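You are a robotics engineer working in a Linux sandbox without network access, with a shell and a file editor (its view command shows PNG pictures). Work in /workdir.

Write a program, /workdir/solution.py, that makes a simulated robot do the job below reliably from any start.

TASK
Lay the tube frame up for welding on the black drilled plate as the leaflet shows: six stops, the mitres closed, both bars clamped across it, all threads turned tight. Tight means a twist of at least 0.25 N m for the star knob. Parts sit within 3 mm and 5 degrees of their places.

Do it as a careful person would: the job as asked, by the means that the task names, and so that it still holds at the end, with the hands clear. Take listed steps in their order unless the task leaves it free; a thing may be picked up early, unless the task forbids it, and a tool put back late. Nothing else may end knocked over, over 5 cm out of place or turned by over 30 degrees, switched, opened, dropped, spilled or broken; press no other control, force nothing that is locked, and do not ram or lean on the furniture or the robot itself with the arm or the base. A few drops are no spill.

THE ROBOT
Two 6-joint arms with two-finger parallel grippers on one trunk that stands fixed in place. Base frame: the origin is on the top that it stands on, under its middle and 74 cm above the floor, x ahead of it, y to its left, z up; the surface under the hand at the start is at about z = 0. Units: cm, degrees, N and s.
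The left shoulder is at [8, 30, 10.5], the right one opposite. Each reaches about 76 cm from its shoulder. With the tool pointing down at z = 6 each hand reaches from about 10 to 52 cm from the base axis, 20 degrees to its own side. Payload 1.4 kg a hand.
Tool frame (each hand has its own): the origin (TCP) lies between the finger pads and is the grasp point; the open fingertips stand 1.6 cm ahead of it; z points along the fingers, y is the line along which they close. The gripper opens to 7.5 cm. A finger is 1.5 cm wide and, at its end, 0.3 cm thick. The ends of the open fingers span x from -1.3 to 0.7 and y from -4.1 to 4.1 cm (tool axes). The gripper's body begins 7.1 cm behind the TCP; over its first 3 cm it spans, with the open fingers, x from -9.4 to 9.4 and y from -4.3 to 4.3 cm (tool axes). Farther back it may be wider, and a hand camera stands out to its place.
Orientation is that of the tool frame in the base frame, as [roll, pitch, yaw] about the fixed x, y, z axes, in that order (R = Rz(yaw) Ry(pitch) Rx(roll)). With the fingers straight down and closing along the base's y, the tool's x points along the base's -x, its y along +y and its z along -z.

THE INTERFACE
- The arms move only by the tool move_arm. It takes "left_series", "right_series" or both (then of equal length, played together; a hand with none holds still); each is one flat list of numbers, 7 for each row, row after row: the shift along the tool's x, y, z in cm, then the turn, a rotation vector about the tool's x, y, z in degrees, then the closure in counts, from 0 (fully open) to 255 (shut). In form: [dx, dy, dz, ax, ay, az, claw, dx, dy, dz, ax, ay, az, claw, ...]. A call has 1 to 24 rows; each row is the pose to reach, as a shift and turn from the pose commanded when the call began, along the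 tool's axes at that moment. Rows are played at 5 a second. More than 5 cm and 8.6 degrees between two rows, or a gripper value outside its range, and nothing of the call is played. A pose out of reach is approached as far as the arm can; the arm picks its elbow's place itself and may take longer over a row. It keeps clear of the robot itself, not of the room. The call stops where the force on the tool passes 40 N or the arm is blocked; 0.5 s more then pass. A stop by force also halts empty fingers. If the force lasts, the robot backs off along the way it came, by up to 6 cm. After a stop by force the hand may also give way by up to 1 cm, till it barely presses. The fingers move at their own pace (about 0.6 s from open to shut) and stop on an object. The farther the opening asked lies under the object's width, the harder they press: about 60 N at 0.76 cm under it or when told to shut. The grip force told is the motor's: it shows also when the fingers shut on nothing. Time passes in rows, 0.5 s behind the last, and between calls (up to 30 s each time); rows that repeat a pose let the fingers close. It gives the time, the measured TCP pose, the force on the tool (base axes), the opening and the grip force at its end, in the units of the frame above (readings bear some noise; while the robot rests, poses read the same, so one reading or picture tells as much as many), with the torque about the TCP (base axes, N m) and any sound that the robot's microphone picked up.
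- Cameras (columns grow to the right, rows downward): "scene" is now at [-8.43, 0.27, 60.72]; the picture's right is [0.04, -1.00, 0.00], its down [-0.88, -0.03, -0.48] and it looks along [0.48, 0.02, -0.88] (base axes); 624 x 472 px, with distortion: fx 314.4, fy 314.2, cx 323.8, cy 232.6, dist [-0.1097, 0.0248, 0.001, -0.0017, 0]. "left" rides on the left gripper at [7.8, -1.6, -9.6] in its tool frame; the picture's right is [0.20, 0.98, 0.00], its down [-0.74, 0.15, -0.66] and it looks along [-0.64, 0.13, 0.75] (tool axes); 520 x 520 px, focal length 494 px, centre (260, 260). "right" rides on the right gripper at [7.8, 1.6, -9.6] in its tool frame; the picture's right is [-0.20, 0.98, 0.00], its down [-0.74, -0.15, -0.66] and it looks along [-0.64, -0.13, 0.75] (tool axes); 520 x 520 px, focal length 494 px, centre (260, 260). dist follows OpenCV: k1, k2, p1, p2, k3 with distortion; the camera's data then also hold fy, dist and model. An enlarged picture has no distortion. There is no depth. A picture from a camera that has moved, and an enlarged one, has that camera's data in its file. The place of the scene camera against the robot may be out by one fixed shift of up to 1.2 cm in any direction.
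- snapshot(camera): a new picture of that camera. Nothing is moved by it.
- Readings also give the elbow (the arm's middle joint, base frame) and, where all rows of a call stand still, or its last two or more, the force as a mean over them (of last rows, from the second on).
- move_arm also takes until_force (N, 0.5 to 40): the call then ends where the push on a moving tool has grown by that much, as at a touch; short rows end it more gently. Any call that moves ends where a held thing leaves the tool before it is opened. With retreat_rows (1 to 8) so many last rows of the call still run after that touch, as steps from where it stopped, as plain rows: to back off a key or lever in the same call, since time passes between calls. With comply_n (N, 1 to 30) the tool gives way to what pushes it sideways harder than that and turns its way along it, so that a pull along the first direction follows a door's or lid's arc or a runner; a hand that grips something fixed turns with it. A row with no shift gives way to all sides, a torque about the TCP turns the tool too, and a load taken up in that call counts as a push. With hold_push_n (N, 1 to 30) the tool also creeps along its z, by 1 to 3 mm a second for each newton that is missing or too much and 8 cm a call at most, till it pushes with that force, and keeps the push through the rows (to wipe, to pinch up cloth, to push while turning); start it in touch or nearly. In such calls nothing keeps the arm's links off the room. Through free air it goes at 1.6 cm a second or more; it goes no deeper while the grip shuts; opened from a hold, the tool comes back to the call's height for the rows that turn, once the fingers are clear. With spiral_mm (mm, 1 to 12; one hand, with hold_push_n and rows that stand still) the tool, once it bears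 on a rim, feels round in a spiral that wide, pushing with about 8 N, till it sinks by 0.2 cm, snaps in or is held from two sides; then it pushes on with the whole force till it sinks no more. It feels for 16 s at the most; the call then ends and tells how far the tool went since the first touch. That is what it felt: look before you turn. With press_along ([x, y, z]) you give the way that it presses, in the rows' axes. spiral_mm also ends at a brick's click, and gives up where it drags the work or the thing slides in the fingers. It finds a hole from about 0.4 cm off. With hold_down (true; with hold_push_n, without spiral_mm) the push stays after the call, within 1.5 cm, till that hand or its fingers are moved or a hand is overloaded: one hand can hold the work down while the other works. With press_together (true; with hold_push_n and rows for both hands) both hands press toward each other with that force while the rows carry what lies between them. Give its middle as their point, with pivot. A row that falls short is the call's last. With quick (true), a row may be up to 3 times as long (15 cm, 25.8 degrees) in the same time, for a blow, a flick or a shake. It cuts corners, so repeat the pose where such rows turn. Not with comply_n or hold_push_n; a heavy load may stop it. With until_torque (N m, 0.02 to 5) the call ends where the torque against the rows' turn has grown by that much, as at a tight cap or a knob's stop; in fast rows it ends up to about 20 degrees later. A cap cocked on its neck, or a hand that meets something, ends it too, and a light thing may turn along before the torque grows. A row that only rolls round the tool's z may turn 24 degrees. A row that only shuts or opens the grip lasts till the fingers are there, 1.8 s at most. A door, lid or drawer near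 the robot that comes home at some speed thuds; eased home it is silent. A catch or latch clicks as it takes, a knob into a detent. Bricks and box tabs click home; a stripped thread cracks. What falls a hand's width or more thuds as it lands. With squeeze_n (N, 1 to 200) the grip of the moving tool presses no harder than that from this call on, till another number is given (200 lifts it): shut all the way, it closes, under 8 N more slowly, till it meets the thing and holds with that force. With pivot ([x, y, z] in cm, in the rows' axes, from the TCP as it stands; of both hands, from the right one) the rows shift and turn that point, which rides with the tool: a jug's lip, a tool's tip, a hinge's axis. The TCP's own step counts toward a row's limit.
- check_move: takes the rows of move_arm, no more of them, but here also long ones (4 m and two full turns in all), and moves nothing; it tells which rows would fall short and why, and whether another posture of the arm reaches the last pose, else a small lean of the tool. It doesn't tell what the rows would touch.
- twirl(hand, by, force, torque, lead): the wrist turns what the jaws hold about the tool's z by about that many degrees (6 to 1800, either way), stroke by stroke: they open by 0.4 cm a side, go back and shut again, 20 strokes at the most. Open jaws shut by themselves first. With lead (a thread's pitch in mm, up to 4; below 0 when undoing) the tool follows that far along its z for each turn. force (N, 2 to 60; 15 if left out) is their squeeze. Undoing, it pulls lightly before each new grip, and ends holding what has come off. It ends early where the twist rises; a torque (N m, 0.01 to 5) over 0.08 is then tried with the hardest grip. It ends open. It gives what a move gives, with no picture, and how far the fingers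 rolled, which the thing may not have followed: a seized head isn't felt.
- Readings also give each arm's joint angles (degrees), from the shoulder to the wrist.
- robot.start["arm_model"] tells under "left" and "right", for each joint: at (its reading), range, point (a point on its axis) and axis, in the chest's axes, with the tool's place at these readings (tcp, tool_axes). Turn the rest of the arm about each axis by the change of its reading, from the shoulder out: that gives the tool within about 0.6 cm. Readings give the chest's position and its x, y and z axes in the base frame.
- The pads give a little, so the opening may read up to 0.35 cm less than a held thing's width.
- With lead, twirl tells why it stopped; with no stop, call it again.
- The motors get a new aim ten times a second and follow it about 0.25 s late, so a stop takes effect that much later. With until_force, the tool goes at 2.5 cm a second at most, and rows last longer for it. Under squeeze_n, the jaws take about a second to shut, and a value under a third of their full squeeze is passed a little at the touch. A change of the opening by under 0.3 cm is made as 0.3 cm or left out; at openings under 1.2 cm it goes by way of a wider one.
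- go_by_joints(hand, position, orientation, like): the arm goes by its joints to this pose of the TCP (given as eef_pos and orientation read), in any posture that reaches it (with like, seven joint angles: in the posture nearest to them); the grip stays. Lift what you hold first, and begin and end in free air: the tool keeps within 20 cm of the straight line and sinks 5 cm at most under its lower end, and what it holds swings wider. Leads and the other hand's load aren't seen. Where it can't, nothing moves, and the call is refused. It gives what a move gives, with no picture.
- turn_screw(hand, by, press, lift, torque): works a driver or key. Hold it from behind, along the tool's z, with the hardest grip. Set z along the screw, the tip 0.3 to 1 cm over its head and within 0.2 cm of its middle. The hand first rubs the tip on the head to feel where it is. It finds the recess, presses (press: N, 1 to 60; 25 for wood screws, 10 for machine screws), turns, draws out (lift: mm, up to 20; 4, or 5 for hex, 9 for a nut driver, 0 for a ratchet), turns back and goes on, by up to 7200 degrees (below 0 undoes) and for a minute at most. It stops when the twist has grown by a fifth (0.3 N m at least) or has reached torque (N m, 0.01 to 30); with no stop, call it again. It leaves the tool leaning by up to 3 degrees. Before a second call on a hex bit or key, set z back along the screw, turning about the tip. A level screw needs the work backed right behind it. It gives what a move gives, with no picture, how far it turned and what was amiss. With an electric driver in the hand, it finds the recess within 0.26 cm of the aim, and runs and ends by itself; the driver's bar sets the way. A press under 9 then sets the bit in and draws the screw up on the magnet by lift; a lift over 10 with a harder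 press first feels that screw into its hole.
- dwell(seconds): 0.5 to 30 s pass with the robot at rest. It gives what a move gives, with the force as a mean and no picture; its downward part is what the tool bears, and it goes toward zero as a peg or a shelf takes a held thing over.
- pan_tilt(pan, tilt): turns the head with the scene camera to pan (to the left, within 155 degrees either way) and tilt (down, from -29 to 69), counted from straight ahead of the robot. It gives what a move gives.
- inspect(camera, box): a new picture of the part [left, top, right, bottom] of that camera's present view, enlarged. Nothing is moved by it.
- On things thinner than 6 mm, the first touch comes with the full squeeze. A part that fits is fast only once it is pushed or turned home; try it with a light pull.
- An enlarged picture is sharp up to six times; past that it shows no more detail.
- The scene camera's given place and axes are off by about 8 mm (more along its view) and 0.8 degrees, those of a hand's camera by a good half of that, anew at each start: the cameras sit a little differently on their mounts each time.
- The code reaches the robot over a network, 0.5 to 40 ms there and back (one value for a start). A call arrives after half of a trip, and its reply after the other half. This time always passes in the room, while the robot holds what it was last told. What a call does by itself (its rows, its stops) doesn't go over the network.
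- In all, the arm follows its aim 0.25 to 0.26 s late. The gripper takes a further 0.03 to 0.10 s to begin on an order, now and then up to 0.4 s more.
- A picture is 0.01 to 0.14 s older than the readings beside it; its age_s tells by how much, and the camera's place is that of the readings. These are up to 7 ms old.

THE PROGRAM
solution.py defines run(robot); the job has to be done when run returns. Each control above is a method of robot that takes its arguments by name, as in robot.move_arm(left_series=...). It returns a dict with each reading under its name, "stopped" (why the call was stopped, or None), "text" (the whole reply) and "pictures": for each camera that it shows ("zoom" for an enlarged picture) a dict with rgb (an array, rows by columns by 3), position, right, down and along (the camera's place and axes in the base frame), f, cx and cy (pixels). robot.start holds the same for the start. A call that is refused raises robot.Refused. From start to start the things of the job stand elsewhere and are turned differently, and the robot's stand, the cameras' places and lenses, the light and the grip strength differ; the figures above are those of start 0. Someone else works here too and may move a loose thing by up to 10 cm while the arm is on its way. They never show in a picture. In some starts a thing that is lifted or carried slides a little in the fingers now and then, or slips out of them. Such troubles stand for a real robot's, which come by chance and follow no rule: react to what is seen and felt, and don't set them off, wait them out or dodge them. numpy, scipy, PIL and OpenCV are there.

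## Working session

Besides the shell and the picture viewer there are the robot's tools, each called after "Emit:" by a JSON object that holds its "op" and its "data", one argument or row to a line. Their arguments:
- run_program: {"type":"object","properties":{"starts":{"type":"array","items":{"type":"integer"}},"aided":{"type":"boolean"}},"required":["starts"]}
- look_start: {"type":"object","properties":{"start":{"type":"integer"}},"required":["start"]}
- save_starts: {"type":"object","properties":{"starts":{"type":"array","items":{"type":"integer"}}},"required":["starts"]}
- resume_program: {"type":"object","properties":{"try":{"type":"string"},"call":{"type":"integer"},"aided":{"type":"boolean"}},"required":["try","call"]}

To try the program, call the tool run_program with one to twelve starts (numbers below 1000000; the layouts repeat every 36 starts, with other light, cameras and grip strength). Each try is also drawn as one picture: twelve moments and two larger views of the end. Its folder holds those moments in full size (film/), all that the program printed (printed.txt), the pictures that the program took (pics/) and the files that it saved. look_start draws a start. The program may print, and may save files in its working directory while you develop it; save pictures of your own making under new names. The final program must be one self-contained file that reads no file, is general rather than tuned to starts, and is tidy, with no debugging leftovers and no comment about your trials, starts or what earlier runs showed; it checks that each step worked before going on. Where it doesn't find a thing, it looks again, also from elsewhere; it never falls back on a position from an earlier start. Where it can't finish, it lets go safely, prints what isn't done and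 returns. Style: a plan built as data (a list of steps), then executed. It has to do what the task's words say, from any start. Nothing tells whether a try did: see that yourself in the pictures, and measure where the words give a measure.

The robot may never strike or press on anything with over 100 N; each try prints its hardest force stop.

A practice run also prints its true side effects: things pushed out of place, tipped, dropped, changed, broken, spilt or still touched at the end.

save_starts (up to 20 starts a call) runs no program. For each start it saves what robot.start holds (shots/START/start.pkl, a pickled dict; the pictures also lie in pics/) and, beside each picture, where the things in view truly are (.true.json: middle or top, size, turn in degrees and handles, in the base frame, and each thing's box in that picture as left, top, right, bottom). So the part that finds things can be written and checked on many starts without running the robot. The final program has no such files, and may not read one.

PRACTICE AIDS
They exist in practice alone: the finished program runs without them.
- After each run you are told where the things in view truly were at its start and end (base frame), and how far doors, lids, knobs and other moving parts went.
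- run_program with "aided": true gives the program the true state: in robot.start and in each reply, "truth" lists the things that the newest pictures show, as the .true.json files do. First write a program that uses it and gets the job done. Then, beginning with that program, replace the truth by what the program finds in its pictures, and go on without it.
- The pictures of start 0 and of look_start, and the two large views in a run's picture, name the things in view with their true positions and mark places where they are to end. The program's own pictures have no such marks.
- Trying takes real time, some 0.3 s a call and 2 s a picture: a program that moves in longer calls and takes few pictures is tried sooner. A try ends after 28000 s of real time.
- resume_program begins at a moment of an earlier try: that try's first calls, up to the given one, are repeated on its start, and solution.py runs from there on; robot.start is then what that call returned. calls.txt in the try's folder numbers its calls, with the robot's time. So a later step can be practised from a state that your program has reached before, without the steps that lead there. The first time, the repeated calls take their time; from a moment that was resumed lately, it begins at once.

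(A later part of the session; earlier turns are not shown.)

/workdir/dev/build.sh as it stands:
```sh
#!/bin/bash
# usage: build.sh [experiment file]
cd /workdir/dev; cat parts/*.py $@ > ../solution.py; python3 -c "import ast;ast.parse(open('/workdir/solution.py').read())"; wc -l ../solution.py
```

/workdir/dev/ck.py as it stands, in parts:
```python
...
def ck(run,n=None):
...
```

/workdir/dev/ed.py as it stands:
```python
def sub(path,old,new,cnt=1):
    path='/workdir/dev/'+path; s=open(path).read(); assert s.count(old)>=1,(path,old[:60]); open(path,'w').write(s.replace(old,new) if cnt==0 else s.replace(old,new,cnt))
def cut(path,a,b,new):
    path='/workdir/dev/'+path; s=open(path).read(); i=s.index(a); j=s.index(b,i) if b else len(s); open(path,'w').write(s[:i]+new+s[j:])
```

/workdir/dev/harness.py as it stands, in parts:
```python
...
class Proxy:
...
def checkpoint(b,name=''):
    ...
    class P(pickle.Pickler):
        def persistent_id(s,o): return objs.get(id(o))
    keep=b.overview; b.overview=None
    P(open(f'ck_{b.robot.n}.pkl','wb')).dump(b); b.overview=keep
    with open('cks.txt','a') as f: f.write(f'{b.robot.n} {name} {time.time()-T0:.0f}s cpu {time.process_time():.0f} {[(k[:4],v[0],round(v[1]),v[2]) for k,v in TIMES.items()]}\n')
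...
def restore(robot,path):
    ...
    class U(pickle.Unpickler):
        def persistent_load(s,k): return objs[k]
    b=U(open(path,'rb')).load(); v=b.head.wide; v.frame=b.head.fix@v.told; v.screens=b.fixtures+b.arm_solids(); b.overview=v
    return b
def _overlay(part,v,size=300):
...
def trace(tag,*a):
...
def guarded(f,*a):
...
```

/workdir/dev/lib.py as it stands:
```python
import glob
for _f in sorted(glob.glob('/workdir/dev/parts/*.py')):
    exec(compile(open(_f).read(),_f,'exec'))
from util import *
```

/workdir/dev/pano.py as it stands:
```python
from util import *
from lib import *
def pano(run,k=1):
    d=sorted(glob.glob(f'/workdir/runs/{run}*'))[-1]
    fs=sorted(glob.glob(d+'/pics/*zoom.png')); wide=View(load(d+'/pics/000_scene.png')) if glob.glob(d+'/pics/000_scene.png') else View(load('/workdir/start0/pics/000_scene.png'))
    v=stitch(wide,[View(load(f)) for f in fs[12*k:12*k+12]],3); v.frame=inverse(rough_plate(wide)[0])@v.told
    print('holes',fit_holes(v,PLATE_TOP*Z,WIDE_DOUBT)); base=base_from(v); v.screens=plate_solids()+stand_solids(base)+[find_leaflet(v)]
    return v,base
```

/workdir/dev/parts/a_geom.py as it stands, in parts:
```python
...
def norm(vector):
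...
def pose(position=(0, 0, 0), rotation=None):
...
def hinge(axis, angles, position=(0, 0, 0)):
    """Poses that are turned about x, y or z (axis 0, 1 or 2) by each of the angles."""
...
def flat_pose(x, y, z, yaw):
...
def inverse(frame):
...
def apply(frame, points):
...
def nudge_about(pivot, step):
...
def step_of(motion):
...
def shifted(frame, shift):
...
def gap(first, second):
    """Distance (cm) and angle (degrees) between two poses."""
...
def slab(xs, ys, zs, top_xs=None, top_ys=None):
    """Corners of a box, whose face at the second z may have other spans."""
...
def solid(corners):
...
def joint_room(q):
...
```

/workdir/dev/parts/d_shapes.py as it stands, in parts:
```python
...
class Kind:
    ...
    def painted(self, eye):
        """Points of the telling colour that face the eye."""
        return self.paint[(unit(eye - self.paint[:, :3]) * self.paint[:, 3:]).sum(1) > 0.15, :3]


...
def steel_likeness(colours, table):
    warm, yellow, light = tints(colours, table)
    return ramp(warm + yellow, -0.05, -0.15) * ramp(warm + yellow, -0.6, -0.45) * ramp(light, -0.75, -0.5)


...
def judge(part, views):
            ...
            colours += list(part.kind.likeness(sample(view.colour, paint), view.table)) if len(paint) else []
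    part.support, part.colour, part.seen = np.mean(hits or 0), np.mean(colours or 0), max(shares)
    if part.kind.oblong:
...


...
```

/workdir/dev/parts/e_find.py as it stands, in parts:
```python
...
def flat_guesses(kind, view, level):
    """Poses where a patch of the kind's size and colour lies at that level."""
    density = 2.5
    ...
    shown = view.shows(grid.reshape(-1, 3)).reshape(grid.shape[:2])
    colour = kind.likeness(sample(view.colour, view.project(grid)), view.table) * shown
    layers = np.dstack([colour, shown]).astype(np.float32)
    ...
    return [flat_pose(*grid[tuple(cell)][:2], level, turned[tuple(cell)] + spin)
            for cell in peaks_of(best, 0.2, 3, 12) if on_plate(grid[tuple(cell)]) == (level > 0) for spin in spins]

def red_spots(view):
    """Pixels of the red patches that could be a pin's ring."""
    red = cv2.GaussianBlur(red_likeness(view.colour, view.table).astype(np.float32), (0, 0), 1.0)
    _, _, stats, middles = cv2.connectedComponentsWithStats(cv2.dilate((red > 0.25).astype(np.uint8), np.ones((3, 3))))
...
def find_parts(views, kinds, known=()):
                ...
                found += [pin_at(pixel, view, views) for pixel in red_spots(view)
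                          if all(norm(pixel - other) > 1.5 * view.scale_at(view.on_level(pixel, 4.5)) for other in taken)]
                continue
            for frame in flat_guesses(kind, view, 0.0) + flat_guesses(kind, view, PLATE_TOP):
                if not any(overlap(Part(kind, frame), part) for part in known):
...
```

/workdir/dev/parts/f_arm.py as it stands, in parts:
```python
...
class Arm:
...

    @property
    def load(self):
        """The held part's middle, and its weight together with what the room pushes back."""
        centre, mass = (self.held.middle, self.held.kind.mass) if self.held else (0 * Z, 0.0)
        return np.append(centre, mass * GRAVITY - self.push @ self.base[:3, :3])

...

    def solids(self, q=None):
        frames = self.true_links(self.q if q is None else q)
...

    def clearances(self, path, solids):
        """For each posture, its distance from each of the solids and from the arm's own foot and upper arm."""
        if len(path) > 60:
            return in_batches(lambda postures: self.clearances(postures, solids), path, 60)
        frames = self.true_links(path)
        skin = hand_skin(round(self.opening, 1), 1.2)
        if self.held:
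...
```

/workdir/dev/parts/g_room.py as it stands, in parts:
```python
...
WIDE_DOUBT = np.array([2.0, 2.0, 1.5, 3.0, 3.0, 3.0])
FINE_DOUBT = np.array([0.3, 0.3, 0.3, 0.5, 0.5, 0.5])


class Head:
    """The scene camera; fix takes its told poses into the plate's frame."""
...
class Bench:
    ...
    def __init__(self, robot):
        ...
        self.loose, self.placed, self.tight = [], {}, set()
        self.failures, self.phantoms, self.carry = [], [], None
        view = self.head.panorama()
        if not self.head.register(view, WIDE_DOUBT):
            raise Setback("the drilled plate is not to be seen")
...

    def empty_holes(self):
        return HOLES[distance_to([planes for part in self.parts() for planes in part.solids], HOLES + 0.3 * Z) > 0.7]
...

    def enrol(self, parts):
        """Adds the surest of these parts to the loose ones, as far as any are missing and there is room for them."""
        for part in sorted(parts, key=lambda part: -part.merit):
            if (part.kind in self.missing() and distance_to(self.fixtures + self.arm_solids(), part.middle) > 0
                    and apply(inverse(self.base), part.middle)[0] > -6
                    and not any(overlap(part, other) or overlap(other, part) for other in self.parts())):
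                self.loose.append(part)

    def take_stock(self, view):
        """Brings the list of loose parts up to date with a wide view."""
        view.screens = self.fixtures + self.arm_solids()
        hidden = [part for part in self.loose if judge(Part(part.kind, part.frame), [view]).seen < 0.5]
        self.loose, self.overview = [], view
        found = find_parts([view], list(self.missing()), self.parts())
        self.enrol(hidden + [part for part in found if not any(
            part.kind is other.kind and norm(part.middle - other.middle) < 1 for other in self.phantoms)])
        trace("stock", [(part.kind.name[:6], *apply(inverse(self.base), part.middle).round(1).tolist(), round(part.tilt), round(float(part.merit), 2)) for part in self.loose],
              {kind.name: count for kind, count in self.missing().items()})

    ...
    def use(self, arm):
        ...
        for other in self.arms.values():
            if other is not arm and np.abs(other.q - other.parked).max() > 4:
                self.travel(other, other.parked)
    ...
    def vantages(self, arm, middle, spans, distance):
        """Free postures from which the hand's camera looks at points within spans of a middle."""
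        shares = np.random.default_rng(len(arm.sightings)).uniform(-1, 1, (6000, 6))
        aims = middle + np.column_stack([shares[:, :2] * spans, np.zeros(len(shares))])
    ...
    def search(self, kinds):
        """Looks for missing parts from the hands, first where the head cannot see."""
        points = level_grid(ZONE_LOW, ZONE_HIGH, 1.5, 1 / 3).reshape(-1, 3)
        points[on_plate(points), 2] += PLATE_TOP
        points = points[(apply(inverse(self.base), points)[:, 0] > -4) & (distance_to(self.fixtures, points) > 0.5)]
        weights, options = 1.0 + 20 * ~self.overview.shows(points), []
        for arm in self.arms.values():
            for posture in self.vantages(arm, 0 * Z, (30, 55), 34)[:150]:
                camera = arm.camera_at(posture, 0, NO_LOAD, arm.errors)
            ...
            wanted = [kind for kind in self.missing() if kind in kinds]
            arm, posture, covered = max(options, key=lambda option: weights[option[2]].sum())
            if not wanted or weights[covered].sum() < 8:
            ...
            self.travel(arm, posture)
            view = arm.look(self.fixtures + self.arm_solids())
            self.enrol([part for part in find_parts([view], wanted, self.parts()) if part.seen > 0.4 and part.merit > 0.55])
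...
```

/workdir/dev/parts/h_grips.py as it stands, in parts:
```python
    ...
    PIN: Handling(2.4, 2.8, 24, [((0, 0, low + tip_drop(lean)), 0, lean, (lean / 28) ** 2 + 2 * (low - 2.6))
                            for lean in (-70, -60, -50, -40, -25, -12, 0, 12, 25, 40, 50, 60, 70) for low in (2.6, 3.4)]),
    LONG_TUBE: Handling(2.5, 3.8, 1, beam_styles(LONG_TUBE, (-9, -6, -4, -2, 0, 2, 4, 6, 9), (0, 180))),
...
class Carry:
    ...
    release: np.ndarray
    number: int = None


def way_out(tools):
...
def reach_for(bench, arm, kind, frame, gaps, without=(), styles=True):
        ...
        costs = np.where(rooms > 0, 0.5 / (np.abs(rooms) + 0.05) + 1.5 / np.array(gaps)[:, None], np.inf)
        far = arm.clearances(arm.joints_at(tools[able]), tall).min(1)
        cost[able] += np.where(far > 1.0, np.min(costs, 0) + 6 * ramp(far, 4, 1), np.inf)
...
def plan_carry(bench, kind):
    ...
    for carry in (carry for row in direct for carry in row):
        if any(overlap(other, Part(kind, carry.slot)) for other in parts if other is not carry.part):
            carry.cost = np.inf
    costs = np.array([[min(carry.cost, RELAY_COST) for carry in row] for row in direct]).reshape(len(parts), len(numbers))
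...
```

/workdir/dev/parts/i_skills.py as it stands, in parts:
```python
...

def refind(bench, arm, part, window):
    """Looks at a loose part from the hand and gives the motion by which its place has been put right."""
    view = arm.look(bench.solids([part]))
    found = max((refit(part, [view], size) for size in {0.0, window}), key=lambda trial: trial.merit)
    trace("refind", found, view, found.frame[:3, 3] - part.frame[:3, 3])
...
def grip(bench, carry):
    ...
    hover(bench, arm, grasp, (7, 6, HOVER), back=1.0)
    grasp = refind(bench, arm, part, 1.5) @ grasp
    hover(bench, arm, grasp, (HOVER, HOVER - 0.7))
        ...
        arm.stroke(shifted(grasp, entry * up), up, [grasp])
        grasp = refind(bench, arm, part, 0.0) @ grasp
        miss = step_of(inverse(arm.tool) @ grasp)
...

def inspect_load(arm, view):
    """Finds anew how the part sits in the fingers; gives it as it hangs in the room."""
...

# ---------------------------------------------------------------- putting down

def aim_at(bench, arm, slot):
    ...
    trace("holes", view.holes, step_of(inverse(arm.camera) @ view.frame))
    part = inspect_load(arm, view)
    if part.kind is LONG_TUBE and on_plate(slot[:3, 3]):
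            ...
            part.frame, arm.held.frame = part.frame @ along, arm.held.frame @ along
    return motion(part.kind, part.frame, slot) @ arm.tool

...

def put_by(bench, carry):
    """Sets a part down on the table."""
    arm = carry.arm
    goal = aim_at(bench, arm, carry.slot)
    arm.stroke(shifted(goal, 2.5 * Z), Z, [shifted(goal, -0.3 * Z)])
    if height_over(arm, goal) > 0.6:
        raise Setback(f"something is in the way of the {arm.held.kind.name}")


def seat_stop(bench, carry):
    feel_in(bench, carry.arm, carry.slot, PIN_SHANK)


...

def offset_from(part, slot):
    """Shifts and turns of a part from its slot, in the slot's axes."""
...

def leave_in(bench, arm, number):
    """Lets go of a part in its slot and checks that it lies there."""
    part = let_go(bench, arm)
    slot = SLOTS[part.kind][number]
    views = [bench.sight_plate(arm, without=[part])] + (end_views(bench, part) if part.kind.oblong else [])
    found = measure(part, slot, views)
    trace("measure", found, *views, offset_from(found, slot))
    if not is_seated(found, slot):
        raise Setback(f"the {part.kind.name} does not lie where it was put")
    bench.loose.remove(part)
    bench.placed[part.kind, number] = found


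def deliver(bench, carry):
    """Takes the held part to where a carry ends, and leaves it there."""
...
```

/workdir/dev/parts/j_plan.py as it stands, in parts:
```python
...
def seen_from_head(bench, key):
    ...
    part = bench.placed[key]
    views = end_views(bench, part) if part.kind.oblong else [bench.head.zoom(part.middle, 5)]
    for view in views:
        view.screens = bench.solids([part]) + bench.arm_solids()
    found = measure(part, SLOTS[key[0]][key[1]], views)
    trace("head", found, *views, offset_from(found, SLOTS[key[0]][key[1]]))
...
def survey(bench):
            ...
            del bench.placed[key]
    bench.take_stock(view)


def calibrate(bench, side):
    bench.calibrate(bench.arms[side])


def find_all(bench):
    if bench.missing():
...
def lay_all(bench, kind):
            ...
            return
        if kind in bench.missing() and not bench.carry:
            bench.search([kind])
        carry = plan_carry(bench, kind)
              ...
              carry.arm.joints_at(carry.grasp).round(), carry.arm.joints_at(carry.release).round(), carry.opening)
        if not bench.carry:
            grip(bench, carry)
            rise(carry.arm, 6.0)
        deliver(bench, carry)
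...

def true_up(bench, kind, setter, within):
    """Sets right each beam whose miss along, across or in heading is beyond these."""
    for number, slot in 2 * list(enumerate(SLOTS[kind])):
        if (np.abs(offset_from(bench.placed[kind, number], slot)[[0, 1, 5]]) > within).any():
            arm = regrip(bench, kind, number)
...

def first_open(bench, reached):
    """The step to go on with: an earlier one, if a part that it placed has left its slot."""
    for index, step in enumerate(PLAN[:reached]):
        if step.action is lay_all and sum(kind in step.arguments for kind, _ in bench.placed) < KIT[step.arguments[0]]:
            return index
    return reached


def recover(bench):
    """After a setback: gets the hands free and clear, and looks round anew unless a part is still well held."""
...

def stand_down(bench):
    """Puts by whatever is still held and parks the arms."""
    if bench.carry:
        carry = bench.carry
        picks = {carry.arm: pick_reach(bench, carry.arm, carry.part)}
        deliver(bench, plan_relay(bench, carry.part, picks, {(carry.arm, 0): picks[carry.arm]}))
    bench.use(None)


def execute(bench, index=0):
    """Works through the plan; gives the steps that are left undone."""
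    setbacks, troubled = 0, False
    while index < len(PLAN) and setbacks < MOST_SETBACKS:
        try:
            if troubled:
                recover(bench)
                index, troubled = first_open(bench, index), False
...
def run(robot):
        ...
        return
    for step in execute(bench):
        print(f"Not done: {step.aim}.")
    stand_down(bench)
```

```bash
cd /workdir/dev; ls /workdir/runs | tr '\n' ' '; cat > /tmp/a.py <<'EOF'
import sys; sys.path.insert(0,'/workdir/dev')
from ck import *
from pano import pano
b=ck('028_start7',40)
v,base=pano('028_start7',1); v.screens+=b.arm_solids()
p=apply(base,(5.9,-14.1,0)); print(p)
for f in flat_guesses(KNOB,v,0.0)[::3]: print(apply(inverse(base),f[:3,3]))
for q in find_parts([v],[KNOB]): print(apply(inverse(base),q.middle),q.merit,q.support,q.colour,q.seen,distance_to(b.fixtures,q.middle),distance_to(b.arm_solids(),q.middle))
for sp in (0,17,34):
  q=fit_part(slide_part(Part(KNOB,flat_pose(*p,sp)),v,1.6),[v],(0.5, 0.5, 0.03, 0.1, 0.1, 12)); print(q.merit,q.support,q.colour,q.seen)
EOF
python3 /tmp/a.py
```

```text
001_start0 003_start0 004_start2 004_start8 005_start10 005_start15 005_start3 006_start2 007_start2 010_start13 011_start0 011_start14 011_start15 011_start17 011_start9 012_start0 013_start0 014_start0 015_start0 016_start0 017_start0 018_start0 019_start0 020_start0 021_start0 022_start0 023_start0 024_start0 025_start0 026_start0 027_start0 028_start0 028_start1 028_start10 028_start14 028_start2 028_start3 028_start4 028_start5 028_start6 028_start7 028_start8 028_start9 holes 33
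[-28.736 -24.68    0.   ]
[ 41.5   -23.375   0.   ]
[ -7.376 -12.512   0.   ]
[21.771 -4.71   0.   ]
[ -7.34  -17.711   0.   ]
[ -7.323 -20.111   0.   ]
[ -7.29  -24.911   0.   ]
[ -7.287 -25.311   0.   ]
[ -7.293 -24.511   0.   ]
[ -7.274 -27.311   0.   ]
[ -7.268 -28.111   0.   ]
[ -7.271 -27.711   0.   ]
[ -7.205 -37.311   0.   ]
[ 42.294 -23.739   1.48 ] 0.8444444444444444 0.8444444444444444 0.9387898 1.0 12.627115 27.369978
[ -8.042 -19.457   1.498] 0.7017543859649122 0.7017543859649122 1.0 1.0 10.043957 12.569103
[ -7.829 -27.794   1.492] 0.6842105263157895 0.6842105263157895 1.0 1.0 9.831028 5.5190277
[ -7.867 -25.083   1.498] 0.660377358490566 0.660377358490566 1.0 1.0 9.86924 7.794614
[23.089 -4.935  1.5  ] 0.6600386242777415 0.9166666666666666 1.0 0.1935483870967742 -1.0165625 23.699799
[ -7.941 -16.711   1.497] 0.6415094339622641 0.6415094339622641 1.0 1.0 8.896219 14.795655
[ -7.733 -38.072   1.498] 0.6233766233766234 0.6233766233766234 1.0 1.0 9.735981 10.905319
[ -7.863 -13.637   1.501] 0.487378692765396 0.5 1.0 0.88 5.9758 17.308182
0.4423076923076923 0.4423076923076923 0.82761115 1.0
0.8421052631578947 0.8421052631578947 0.8130425 1.0
0.5357142857142857 0.5357142857142857 0.8171182 1.0
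```

```bash
cd /workdir/dev; cat > plansim.py <<'EOF'
import sys,time; sys.path.insert(0,'/workdir/dev')
import lib; lib.trace=lambda *a:None
from plantest import *
def prep(s):
    b=bench_for(s); b.failures=[]; b.carry=None; b.phantoms=[]; b.tight=set(); return b
if __name__=='__main__':
  for s in map(int,sys.argv[1:]):
    b=prep(s); t0=time.time(); out=f'start {s}:'
    for k in KIT:
        out+=f' | {k.name[:5]}'
        for _ in range(3*KIT[k]):
            if not any(p.kind is k for p in b.loose): break
            try: c=plan_carry(b,k)
            except Setback as e:
                out+=f' STUCK{[(*apply(inverse(b.base),p.middle)[:2].round().tolist(),round(p.tilt)) for p in b.loose if p.kind is k]}'; break
            out+=f" {c.arm.side[0]}{'' if c.number is not None else '*'}{c.cost:.0f}"
            c.part.frame=c.slot
            if c.number is not None: b.loose.remove(c.part); b.placed[k,c.number]=c.part
        for n,S in enumerate(SLOTS[k]): b.placed.setdefault((k,n),Part(k,S))
        b.loose=[p for p in b.loose if p.kind is not k]
    print(out,round(time.time()-t0),flush=True)
EOF
(OMP_NUM_THREADS=1 OPENBLAS_NUM_THREADS=1 python3 plansim.py 3 11 13 16 17 12 15 9 6 10 14 > /tmp/plansim.txt 2>&1 &) ; cat > /tmp/a.py <<'EOF'
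import sys; sys.path.insert(0,'/workdir/dev')
from util import *
ims=[np.array(Image.open(f'/workdir/shots/{s}/pics/000_scene.png').convert('RGB'))[40:400] for s in (3,11,13,16,17,15)]
save(tile(ims,3))
EOF
python3 /tmp/a.py
```

```text
(no output)
```

View /tmp/m.png

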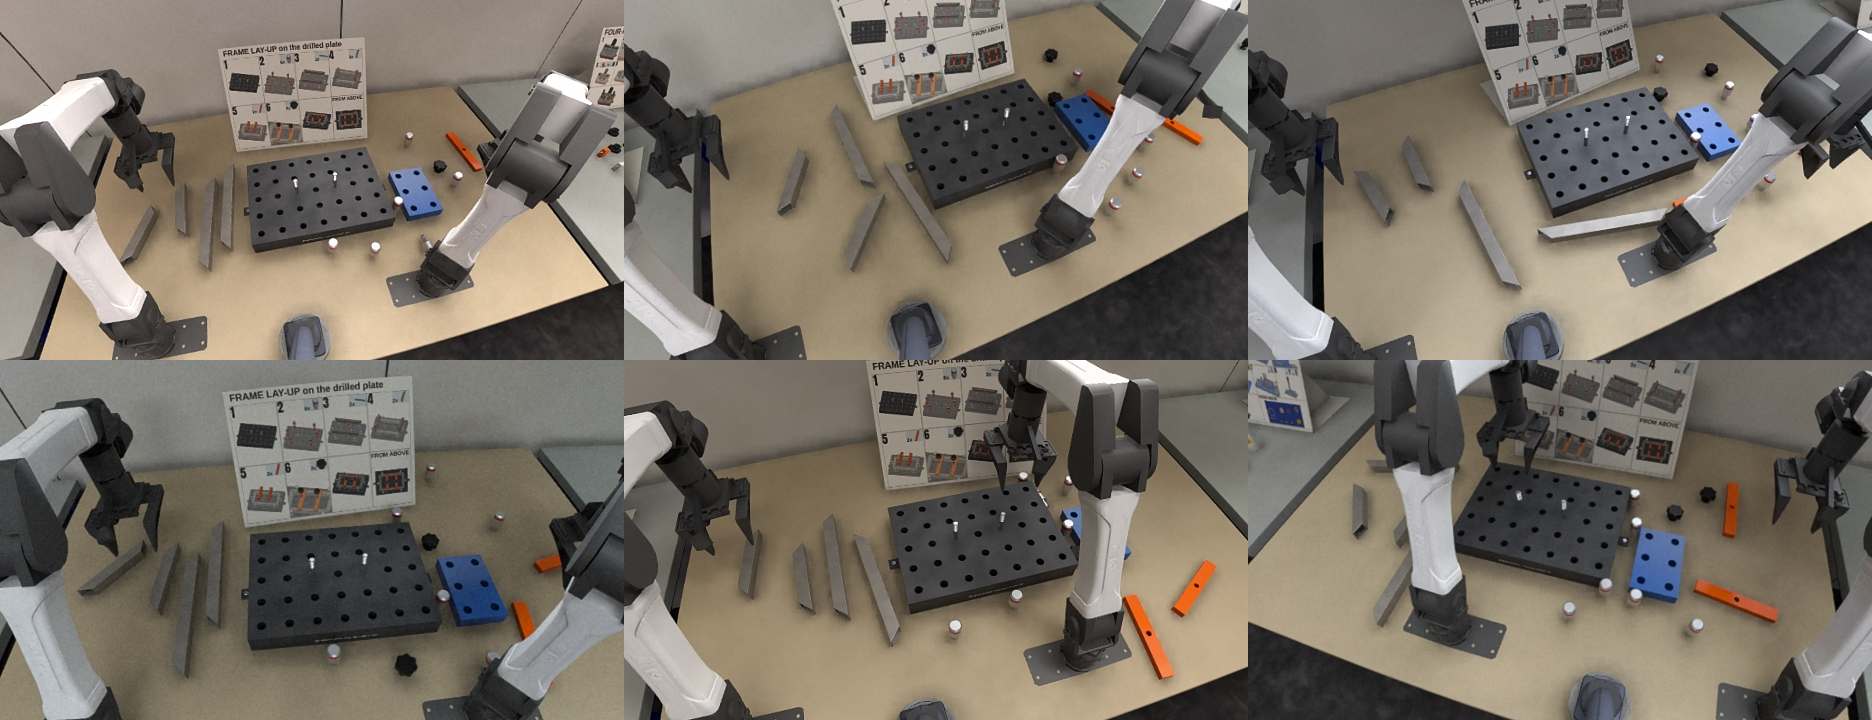

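```bash
cd /workdir/dev; cat > /tmp/e.py <<'EOF'
import sys; sys.path.insert(0,'/workdir/dev')
from ed import *
D='parts/d_shapes.py'; E='parts/e_find.py'; G='parts/g_room.py'; H='parts/h_grips.py'; I='parts/i_skills.py'; J='parts/j_plan.py'
sub(D,'self.paint[:, 3:]).sum(1) > 0.15','self.paint[:, 3:]).sum(1) > 0.25')
sub(D,'np.mean(hits or 0), np.mean(colours or 0), max(shares)','np.mean(hits or 0), (sum(colours) + 0.25) / (len(colours) + 0.5), max(shares)')
sub(D,'''    return ramp(warm + yellow, -0.05, -0.15) * ramp(warm + yellow, -0.6, -0.45) * ramp(light, -0.75, -0.5)''',
'''    grey = ramp(warm + yellow, -0.05, -0.15) * ramp(warm + yellow, -0.6, -0.45) * ramp(light, -0.75, -0.5)
    return np.maximum(grey, ramp(colours.min(-1), 215, 235))''')
sub(E,'''    """Poses where a patch of the kind's size and colour lies at that level."""''','''    """Poses where a patch of the size and colour of the kind's top lies at that level."""''')
sub(E,'''    colour = kind.likeness(sample(''','''    colour = (steel_likeness if kind is PIN else kind.likeness)(sample(''')
sub(E,'peaks_of(best, 0.2, 3, 12)','peaks_of(best, 0.2, 3, 16)')
sub(E,'''                          if all(norm(pixel - other) > 1.5 * view.scale_at(view.on_level(pixel, 4.5)) for other in taken)]
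                continue
''','''                          if all(norm(pixel - other) > 1.5 * view.scale_at(view.on_level(pixel, 4.5)) for other in taken)]
''')
sub(E,'''    red = cv2.GaussianBlur(red_likeness(view.colour, view.table).astype(np.float32), (0, 0), 1.0)''',
'''    red = in_batches(lambda rows: red_likeness(rows, view.table).astype(np.float32), view.colour, 100)
    red = cv2.GaussianBlur(red, (0, 0), 1.0)''')
# bench
sub(G,'''        self.failures, self.phantoms, self.carry = [], [], None
''','''        self.failures, self.phantoms, self.carry = [], [], None
        self.dice = np.random.default_rng(0)
''')
sub(G,'''    def empty_holes(self):''','''    def screens(self):
        """What hides parts that lie loose; nothing is looked for behind the table's edge."""
        return self.fixtures + self.arm_solids() + [moved(solid(slab((-60, -4.5), (-120, 120), (-1, 6))), self.base)]

    def empty_holes(self):''')
cut(G,'    def enrol(','        trace("stock"','''    def enrol(self, parts):
        """Adds the surest of these parts to the loose ones, as far as any are missing and there is room for them."""
        def doubted(part):
            return any(part.kind is other.kind and norm(part.middle - other.middle) < 1 for other in self.phantoms)

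        for part in sorted(parts, key=lambda part: 0.25 * doubted(part) - part.merit):
            if (part.kind in self.missing() and distance_to(self.screens(), part.middle) > 0
                    and not any(overlap(part, other) or overlap(other, part) for other in self.parts())):
                self.loose.append(part)

    def take_stock(self, view):
        """Brings the list of loose parts up to date with a wide view."""
        view.screens = self.screens()
        hidden = [part for part in self.loose if judge(Part(part.kind, part.frame), [view]).seen < 0.5
                  and part not in self.phantoms]
        self.loose, self.unseen = [], ~view.shows(SEARCH_GRID)
        self.enrol(hidden + find_parts([view], list(self.missing()), self.parts()))
''')
sub(G,'''FINE_DOUBT = np.array([0.3, 0.3, 0.3, 0.5, 0.5, 0.5])
''','''FINE_DOUBT = np.array([0.3, 0.3, 0.3, 0.5, 0.5, 0.5])
SEARCH_GRID = level_grid(ZONE_LOW, ZONE_HIGH, 1.5, 1 / 3).reshape(-1, 3)
SEARCH_GRID[on_plate(SEARCH_GRID), 2] += PLATE_TOP
''')
sub(G,'np.random.default_rng(len(arm.sightings)).uniform(-1, 1, (6000, 6))','self.dice.uniform(-1, 1, (6000, 6))')
cut(G,'        points = level_grid(ZONE_LOW, ZONE_HIGH, 1.5, 1 / 3).reshape(-1, 3)\n        points[','        for arm in self.arms.values():\n            for posture','''        free = distance_to(self.screens(), SEARCH_GRID) > 0.5
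        points, weights, options = SEARCH_GRID[free], 1.0 + 20 * self.unseen[free], []
''')
sub(G,'view = arm.look(self.fixtures + self.arm_solids())','view = arm.look(self.screens())')
sub(G,'''            arm, posture, covered = max(options, key=lambda option: weights[option[2]].sum())''','''            arm, posture, covered = max(options, key=lambda option: weights[option[2]].sum() * (1 if option[0].is_parked else 1.5))''')
sub(G,'''if other is not arm and np.abs(other.q - other.parked).max() > 4:''','''if other is not arm and not other.is_parked:''')
sub('parts/f_arm.py','''    def solids(self, q=None):''','''    @property
    def is_parked(self):
        return np.abs(self.q - self.parked).max() < 4

    def solids(self, q=None):''')
# skills
sub(I,'''def refind(bench, arm, part, window):''','''def refind(bench, arm, part):''')
sub(I,'for size in {0.0, window})','for size in (0.0, 0.7, 1.5))')
sub(I,'refind(bench, arm, part, 1.5)','refind(bench, arm, part)')
sub(I,'refind(bench, arm, part, 0.0)','refind(bench, arm, part)')
cut(I,'def inspect_load(','# ---------------------------------------------------------------- putting down','''def head_views(bench, part):
    """Enlarged scene pictures of a part: one, or one of either end of a long tube."""
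    length = part.kind.size[0]
    spans = [(sign * (length / 2 - 3), 7) for sign in (-1, 1)] if length > 20 else [(0, max(5, length / 2 + 1.5))]
    views = [bench.head.zoom(apply(part.frame, part.kind.middle + offset * X), reach) for offset, reach in spans]
    for view in views:
        view.screens = bench.solids([part]) + bench.arm_solids()
    return views


def between_ends(part, views):
    """A beam shifted along itself to where the head sees its ends, if it does."""
    trials = [Part(part.kind, part.frame @ pose(X * shift)) for shift in (0, -0.9, 0.9)]
    found = max((fit_part(trial, views, (0.4, 0.05, 0.05, 0.1, 0.2, 0.2), trial.frame, (0.45, 0.3, 0.15, 0.08)) for trial in trials),
                key=lambda trial: trial.support + trial.ends)
    shift = (inverse(part.frame) @ found.frame)[0, 3] if found.ends > 0.6 else 0.0
    return Part(part.kind, part.frame @ pose(X * shift), found.support, ends=found.ends)


def beam_in_hand(part, tool, view, others):
    """A held beam as the hand's view and the head's show it; it may have slid or swung between the pads."""
    pivot = pose(tool[:3, 3], part.frame[:3, :3])

    def fitted(trial, reaches):
        trial = fit_part(trial, [view], (0.12, 0.06, 0.25, 0.6, 4, 0.6), pivot, reaches)
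        return trial, between_ends(trial, others)

    part = between_ends(part, others)
    near, far = fitted(part, (0.15, 0.08))
    if near.support < 0.8:
        swung = [Part(part.kind, nudge_about(pivot, np.array([0, 0, drop, 0, swing, 0])) @ part.frame)
                 for drop in (0.5, 0, -0.5, -1) for swing in range(-40, 41, 5)]
        swung = sorted((fit_part(trial, [view], (0.3, 0.06, 0.25, 0.6, 4, 0.6), pivot) for trial in swung), key=lambda trial: -trial.support)
        best = max((fitted(trial, (0.15, 0.08)) for trial in swung[:6]), key=lambda pair: pair[0].support + pair[1].support)
        if best[0].support + best[1].support > near.support + far.support + 0.12:
            near, far = best
    trace("ends", far, *others, far.ends)
    return Part(part.kind, far.frame, near.support)


def round_in_hand(part, tool, view):
    """A held pin or knob as the hand's view shows it."""
    spins = (0, 17, 34) if part.kind is KNOB else (0,)
    spread = (0.25, 0.06, 0.25, 0.6, 4, 8 if part.kind is KNOB else 0.6)
    found = max((fit_part(Part(part.kind, part.frame @ hinge(2, spin)), [view], spread, tool) for spin in spins),
                key=lambda trial: trial.merit)
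    if found.support < 0.8:
        swung = [Part(part.kind, nudge_about(tool, np.array([0, 0, drop, 0, swing, 0])) @ found.frame)
                 for drop in (-0.5, 0, 0.5, 1) for swing in range(-30, 31, 10)]
        found = max([found] + [fit_part(trial, [view], spread, tool) for trial in swung],
                    key=lambda trial: trial.merit + 0.08 * (trial is found))
    return found


def inspect_load(bench, arm, view):
    """Finds anew how the part sits in the fingers; gives it as it hangs in the room."""
    check_grip(arm, arm.held.kind)
    tool = view.frame @ inverse(arm.camera) @ arm.tool
    part = Part(arm.held.kind, tool @ arm.held.frame)
    found = beam_in_hand(part, tool, view, head_views(bench, part)) if part.kind.oblong else round_in_hand(part, tool, view)
    trace("load", found, view, step_of(inverse(tool) @ found.frame @ inverse(arm.held.frame)))
    if found.support > 0.45:
        arm.held = Part(part.kind, inverse(tool) @ found.frame)
    return Part(part.kind, tool @ arm.held.frame)


''')
cut(I,'    part = inspect_load(arm, view)','    return motion(part.kind, part.frame, slot) @ arm.tool','    part = inspect_load(bench, arm, view)\n')
cut(I,'def put_by(','def seat_stop','''def put_by(bench, carry):
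    """Sets a part down on the table, where it rights itself if it hangs askew."""
    arm = carry.arm
    goal = aim_at(bench, arm, carry.slot)
    if gap(goal, carry.release)[1] > 12:
        goal = carry.release
    arm.stroke(shifted(goal, 2.5 * Z), Z, [shifted(goal, -0.3 * Z)])
    if height_over(arm, goal) > 0.6:
        arm.slide(shifted(goal, -1.2 * Z), 0.3)


''')
cut(I,'def leave_in(','def deliver(','''def leave_in(bench, arm, number):
    """Lets go of a part in its slot and checks that it lies there; what is in doubt is left for the next survey."""
    part = let_go(bench, arm)
    slot = SLOTS[part.kind][number]
    views = [bench.sight_plate(arm, without=[part])] + (head_views(bench, part) if part.kind.oblong else [])
    found = measure(part, slot, views)
    trace("measure", found, *views, offset_from(found, slot))
    bench.loose.remove(part)
    bench.placed[part.kind, number] = found if is_seated(found, slot) else part
    if not is_seated(found, slot):
        raise Setback(f"the {part.kind.name} is not seen to lie where it was put")


''')
# grips
sub(H,'''    number: int = None
''','''    number: int = None
    setbacks: int = 0
''')
sub(H,'''        if any(overlap(other, Part(kind, carry.slot)) for other in parts if other is not carry.part):
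''','''        blocked = any(overlap(other, Part(kind, carry.slot)) for other in parts if other is not carry.part)
        if blocked or bench.carry and bench.carry.setbacks >= 2:
''')
# plan
sub(J,'''    views = end_views(bench, part) if part.kind.oblong else [bench.head.zoom(part.middle, 5)]
    for view in views:
        view.screens = bench.solids([part]) + bench.arm_solids()
''','''    views = head_views(bench, part)
''')
sub(J,'''    bench.take_stock(view)

''','''    bench.take_stock(view)
    for part in [part for part in bench.loose if part.kind in SLOTS]:
        for number, slot in enumerate(SLOTS[part.kind]):
            if is_seated(part, slot):
                bench.loose.remove(part)
                bench.placed[part.kind, number] = part

''')
sub(J,'''        if kind in bench.missing() and not bench.carry:
''','''        if not bench.carry and not any(part.kind is kind for part in bench.loose):
''')
sub(J,'''def true_up(bench, kind, setter, within):
    """Sets right each beam whose miss along, across or in heading is beyond these."""
    for number, slot in 2 * list(enumerate(SLOTS[kind])):
        if (np.abs(''','''def covered(bench, kind):
    """Whether a part lies on top of those of this kind."""
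    return any(other is KNOB or other is BAR and kind is not BAR for other, _ in bench.placed)


def true_up(bench, kind, setter, within):
    """Sets right each beam whose miss along, across or in heading is beyond these."""
    for number, slot in 2 * list(enumerate(SLOTS[kind])):
        if not covered(bench, kind) and (np.abs(''')
cut(J,'def first_open(','def recover(','''def first_open(bench, reached):
    """The step to go on with: an earlier one, if a part that it placed has left its slot or may have been pushed."""
    for index, step in enumerate(PLAN[:reached + 1]):
        if step.action is lay_all and sum(kind in step.arguments for kind, _ in bench.placed) < KIT[step.arguments[0]]:
            return index - (PLAN[index - 1].action is true_up and not bench.carry)
    return reached


''')
sub(J,'''    if not bench.carry:
        survey(bench)
''','''    if bench.carry:
        bench.carry.setbacks += 1
    else:
        survey(bench)
''')
cut(J,'def stand_down(','def execute(','''def stand_down(bench):
    """Puts by whatever is still held, on the spot if nothing else will do, and parks the arms."""
    for _ in range(3):
        try:
            if bench.carry:
                carry = bench.carry
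                picks = {carry.arm: pick_reach(bench, carry.arm, carry.part)}
                relay = carry.setbacks < 4 and plan_relay(bench, carry.part, picks, {(carry.arm, 0): picks[carry.arm]})
                carry.setbacks = 4
                deliver(bench, relay) if relay else set_down(bench, carry.arm)
            return bench.use(None)
        except (Setback, bench.robot.Refused) as trouble:
            print(f"While letting go: {trouble}")


''')
sub(I,'''def offset_from(''','''def set_down(bench, arm):
    """Lowers the held part where it is, till it bears on something, and lets go."""
    for _ in range(40):
        goal = shifted(arm.tool, -Z)
        arm.slide(goal, 0.5)
        if height_over(arm, goal) > 0.6:
            break
    let_go(bench, arm)


def offset_from(''')
sub(J,'''    for step in execute(bench):
        print(f"Not done: {step.aim}.")
    stand_down(bench)''','''    undone = execute(bench)
    stand_down(bench)
    for step in undone:
        print(f"Not done: {step.aim}.")''')
sub('harness.py','''    keep=b.overview; b.overview=None
    P(open(f'ck_{b.robot.n}.pkl','wb')).dump(b); b.overview=keep''','''    P(open(f'ck_{b.robot.n}.pkl','wb')).dump(b)''')
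sub('harness.py','''    b=U(open(path,'rb')).load(); v=b.head.wide; v.frame=b.head.fix@v.told; v.screens=b.fixtures+b.arm_solids(); b.overview=v
    return b''','''    return U(open(path,'rb')).load()''')
EOF
python3 /tmp/e.py; grep -n "end_views" parts/*; cat /tmp/plansim.txt
```

```text
start 3: | stop  r8 r8 l8 r10 l10 STUCK[(15.0, -33.0, 90)] | long  l11 r12 | short l12 l*22 r12 | clamp r9 r9 | star  r9 r10 20
start 11: | stop  r8 r8 r9 r10 STUCK[(21.0, -41.0, 0)] | long  r11 r17 | short r13 l15 | clamp r9 r11 | star  r9 r*21 r9 13
start 13: | stop  r8 r8 r9 r9 r11 | long  r10 r18 | short r15 l17 | clamp r10 r13 | star  r9 r*21 r9 10
start 16: | stop  r8 l9 r9 r10 r17 STUCK[(14.0, -33.0, 0)] | long  l11 r13 | short l12 l*23 r13 | clamp r9 r10 | star  r10 r12 15
start 17: | stop  r8 r9 r10 l10 r12 STUCK[(43.0, -38.0, 90)] | long  r10 r11 | short r16 l*22 r12 | clamp r9 r14 | star  r11 15
start 12: | stop  r8 r8 r9 r9 r10 | long  r11 r11 | short r13 r13 | clamp r9 r10 | star  r*32 r9 r*21 r9 11
start 15: | stop  l9 l8 r9 l9 l10 l10 | long  l10 l10 | short l12 l13 | clamp l10 r17 | star  r*17 l9 r*18 l9 24
```

```bash
cd /workdir/dev; cat > why.py <<'EOF'
import sys; sys.path.insert(0,'/workdir/dev')
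from plansim import *
def why(b,p):
    h=HANDLING[p.kind]; tools=p.frame@h.spins@h.grips[:,None]; b.loose=[q for q in b.loose if q is p or q.kind is not p.kind]
    for a in b.arms.values():
        jr=joint_room(a.joints_at(tools)); st=np.isfinite(strain(a,tools,1.5)); print(a.side,'ik',(jr>2).sum(),'strain',st.sum(),end=' ')
        ok=jr>0
        if ok.any():
            near=b.solids([p]); room=np.max([finger_room(h.width+2*g,near,tools[ok]) for g in PICK_GAPS],0); cl=a.clearances(a.joints_at(tools[ok]),b.fixtures[-3:]+b.parked_solids(a)); far=cl.min(1)
            print('room',(room>0).sum(),'far',(far>1).sum(),'all',((room>0)&(far>1)&st[ok]).sum())
            sc=np.minimum(np.minimum(room*3,far-1),(jr[ok]-2)/5)
            for i in np.argsort(-sc)[:4]: print('   ',a.joints_at(tools[ok][i]).round(),'room %.2f far %.1f(%d)'%(room[i],far[i],cl[i].argmin()),st[ok][i],(inverse(b.base)@tools[ok][i])[:3,2].round(2),tools[ok][i][2,1].round(2))
        else: print()
if __name__=='__main__':
  for s,xy in ((3,(15,-33)),(11,(21,-41)),(16,(14,-33)),(17,(43,-38))):
    b=prep(s); p=min(b.loose,key=lambda p:norm(apply(inverse(b.base),p.middle)[:2]-xy)); print('start',s,p.middle,apply(inverse(b.base),p.middle),p.frame[:3,2]); why(b,p)
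EOF
python3 why.py; cat /tmp/plansim.txt | tail -4
```

```text
start 3 [-21.4   -22.933   1.2  ] [ 14.6 -32.6   1.2] [-0.035  0.999  0.   ]
left ik 202 strain 202 room 0 far 28 all 0
    [-81.  58.  47.  33.  -4.  -5.] room -1.10 far -2.2(8) True [ 0.02 -0.64 -0.77] 0.0
    [-81.  56.  52.  30.  -4.  -5.] room -1.10 far -2.2(8) True [ 0.02 -0.64 -0.77] 0.0
    [-81.  47.  74.   7.  -6.  -5.] room -1.63 far -2.1(8) True [ 0.03 -0.77 -0.64] 0.0
    [-81.  49.  70.   9.  -5.  -5.] room -1.63 far -2.0(8) True [ 0.03 -0.77 -0.64] 0.0
right ik 272 strain 256 room 0 far 5 all 0
    [ 55.  -8. 152.  60. -18.  33.] room -1.02 far -2.6(12) True [ 0.02 -0.5  -0.87] 0.0
    [ 53. -10. 154.  60. -18.  35.] room -1.02 far -2.6(12) True [ 0.02 -0.5  -0.87] 0.0
    [  5. -44. 155.  69. -20. -93.] room -1.24 far -2.7(12) True [ 0.01 -0.34 -0.94] 0.0
    [ -1. -45. 156.  67. -20. -87.] room -1.24 far -2.7(12) True [ 0.01 -0.34 -0.94] 0.0
start 11 [-13.648 -12.002   2.7  ] [ 20.6 -40.8   2.7] [0. 0. 1.]
left ik 6 strain 6 room 0 far 4 all 0
    [-76.  68.  41.  -1. -14.  -5.] room -3.69 far 2.9(8) True [ 0.   -0.94 -0.34] 0.0
    [-79.  66.  44.  -3.   4.   1.] room -3.69 far 2.0(8) True [ 0.24 -0.91 -0.34] 0.0
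    [-83.  70.  35.   3.  21.   8.] room -3.69 far -0.7(8) True [ 0.47 -0.81 -0.34] 0.0
    [-76.  68.  42.  -2. -14.  -5.] room -5.29 far 2.9(8) True [ 0.   -0.94 -0.34] 0.0
right ik 355 strain 339 room 0 far 295 all 0
    [ -49.  -24.  140.   64.   -0. -116.] room -0.23 far 1.6(13) True [ 0.  0. -1.] 0.0
    [ -49.  -24.  141.   61.   -0. -116.] room -0.28 far 1.3(13) True [ 0.  0. -1.] 0.0
    [ -72.  -38.  154.   55.   24. -110.] room -0.32 far 0.0(13) True [ 0.42  0.   -0.91] 0.0
    [ -72.  -37.  156.   52.   24. -110.] room -0.32 far 0.2(12) True [ 0.42  0.   -0.91] 0.0
start 16 [-21.682 -25.097   2.7  ] [ 13.6 -33.    2.7] [0. 0. 1.]
left ik 40 strain 38 room 4 far 0 all 0
    [-77.  50.  65.   8. -30. -19.] room -1.04 far -2.1(8) True [-0.32 -0.8  -0.5 ] 0.0
    [-77.  51.  66.   6. -30. -19.] room -0.92 far -2.1(8) True [-0.32 -0.8  -0.5 ] 0.0
    [-78.  58.  45.  30. -25. -23.] room -0.93 far -2.4(8) True [-0.29 -0.71 -0.64] 0.0
    [-78.  58.  44.  31. -25. -23.] room -0.13 far -2.4(8) True [-0.29 -0.71 -0.64] 0.0
right ik 349 strain 240 room 214 far 2 all 0
    [  7. -25. 143.  71.  -6.  30.] room 2.17 far -1.2(13) True [-0.16 -0.13 -0.98] 0.0
    [-41.  10. 132.  77.   7.  -9.] room -0.51 far -1.2(13) True [-0.4   0.51 -0.77] 0.0
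    [ 13. -11. 140.  73. -10.  23.] room 0.99 far -1.2(12) True [-0.33 -0.26 -0.91] 0.0
    [ 13. -10. 142.  70. -10.  23.] room 0.52 far -1.2(12) True [-0.33 -0.26 -0.91] 0.0
start 17 [  8.19 -18.03   1.2 ] [ 42.9 -38.1   1.2] [ 0.115 -0.993  0.   ]
left ik 0 strain 0 
right ik 47 strain 46 room 0 far 56 all 0
    [-30.  50.  68.  80.  24. -50.] room -1.02 far 2.9(2) True [-0.05  0.5  -0.87] 0.0
    [-29.  49.  70.  78.  24. -51.] room -1.02 far 2.8(2) True [-0.05  0.5  -0.87] 0.0
    [-27.  43.  76.  71.  17. -55.] room -1.10 far 3.4(2) True [-0.04  0.34 -0.94] 0.0
    [-27.  42.  77.  70.  17. -56.] room -1.10 far 3.5(2) True [-0.04  0.34 -0.94] 0.0
start 12: | stop  r8 r8 r9 r9 r10 | long  r11 r11 | short r13 r13 | clamp r9 r10 | star  r*32 r9 r*21 r9 11
start 15: | stop  l9 l8 r9 l9 l10 l10 | long  l10 l10 | short l12 l13 | clamp l10 r17 | star  r*17 l9 r*18 l9 24
start 9: | stop  r8 l9 r9 r9 r9 l12 | long  l11 l13 | short l*22 l12 l*22 r12 | clamp r9 r9 | star  r9 r*19 r10 16
start 6: | stop  r8 l8 r9 r11 l12 | long  l10 l*23 l11 | short l17 l*22 l12 | clamp r10 r12 | star  r9 r*18 l10 14
```

```bash
cd /workdir/dev; cat > /tmp/e.py <<'EOF'
import sys; sys.path.insert(0,'/workdir/dev')
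from ed import *
F='parts/f_arm.py'; H='parts/h_grips.py'
sub(F,'def clearances(self, path, solids):','def clearances(self, path, solids, opening=None):')
sub(F,'self.clearances(postures, solids), path, 60)','self.clearances(postures, solids, opening), path, 60)')
sub(F,'skin = hand_skin(round(self.opening, 1), 1.2)','skin = hand_skin(round(opening or self.opening, 1), 1.2)')
sub(H,'far = arm.clearances(arm.joints_at(tools[able]), tall).min(1)','far = arm.clearances(arm.joints_at(tools[able]), tall, handling.width + 2 * gaps[0]).min(1)')
sub(H,'for low in (2.6, 3.4)]','for low in (2.6, 3.4, 4.2)]')
EOF
python3 /tmp/e.py; cat > expS.py <<'EOF'
def main(robot):
    b=Bench(robot); survey(b); checkpoint(b,'survey')
def run(robot): guarded(main,Proxy(robot))
EOF
./build.sh harness.py expS.py; cat /tmp/plansim.txt | tail -2
```

```text
2453 ../solution.py
start 10: | stop  r8 l8 l9 l9 r10 r10 | long  l10 l11 | short l12 | clamp r11 r12 | star  l9 r*18 l9 19
start 14: | stop  r8 l8 r8 l10 r11 | long  l11 l*28 r11 | short l12 l13 | clamp r11 r10 | star  r9 l13 14
```

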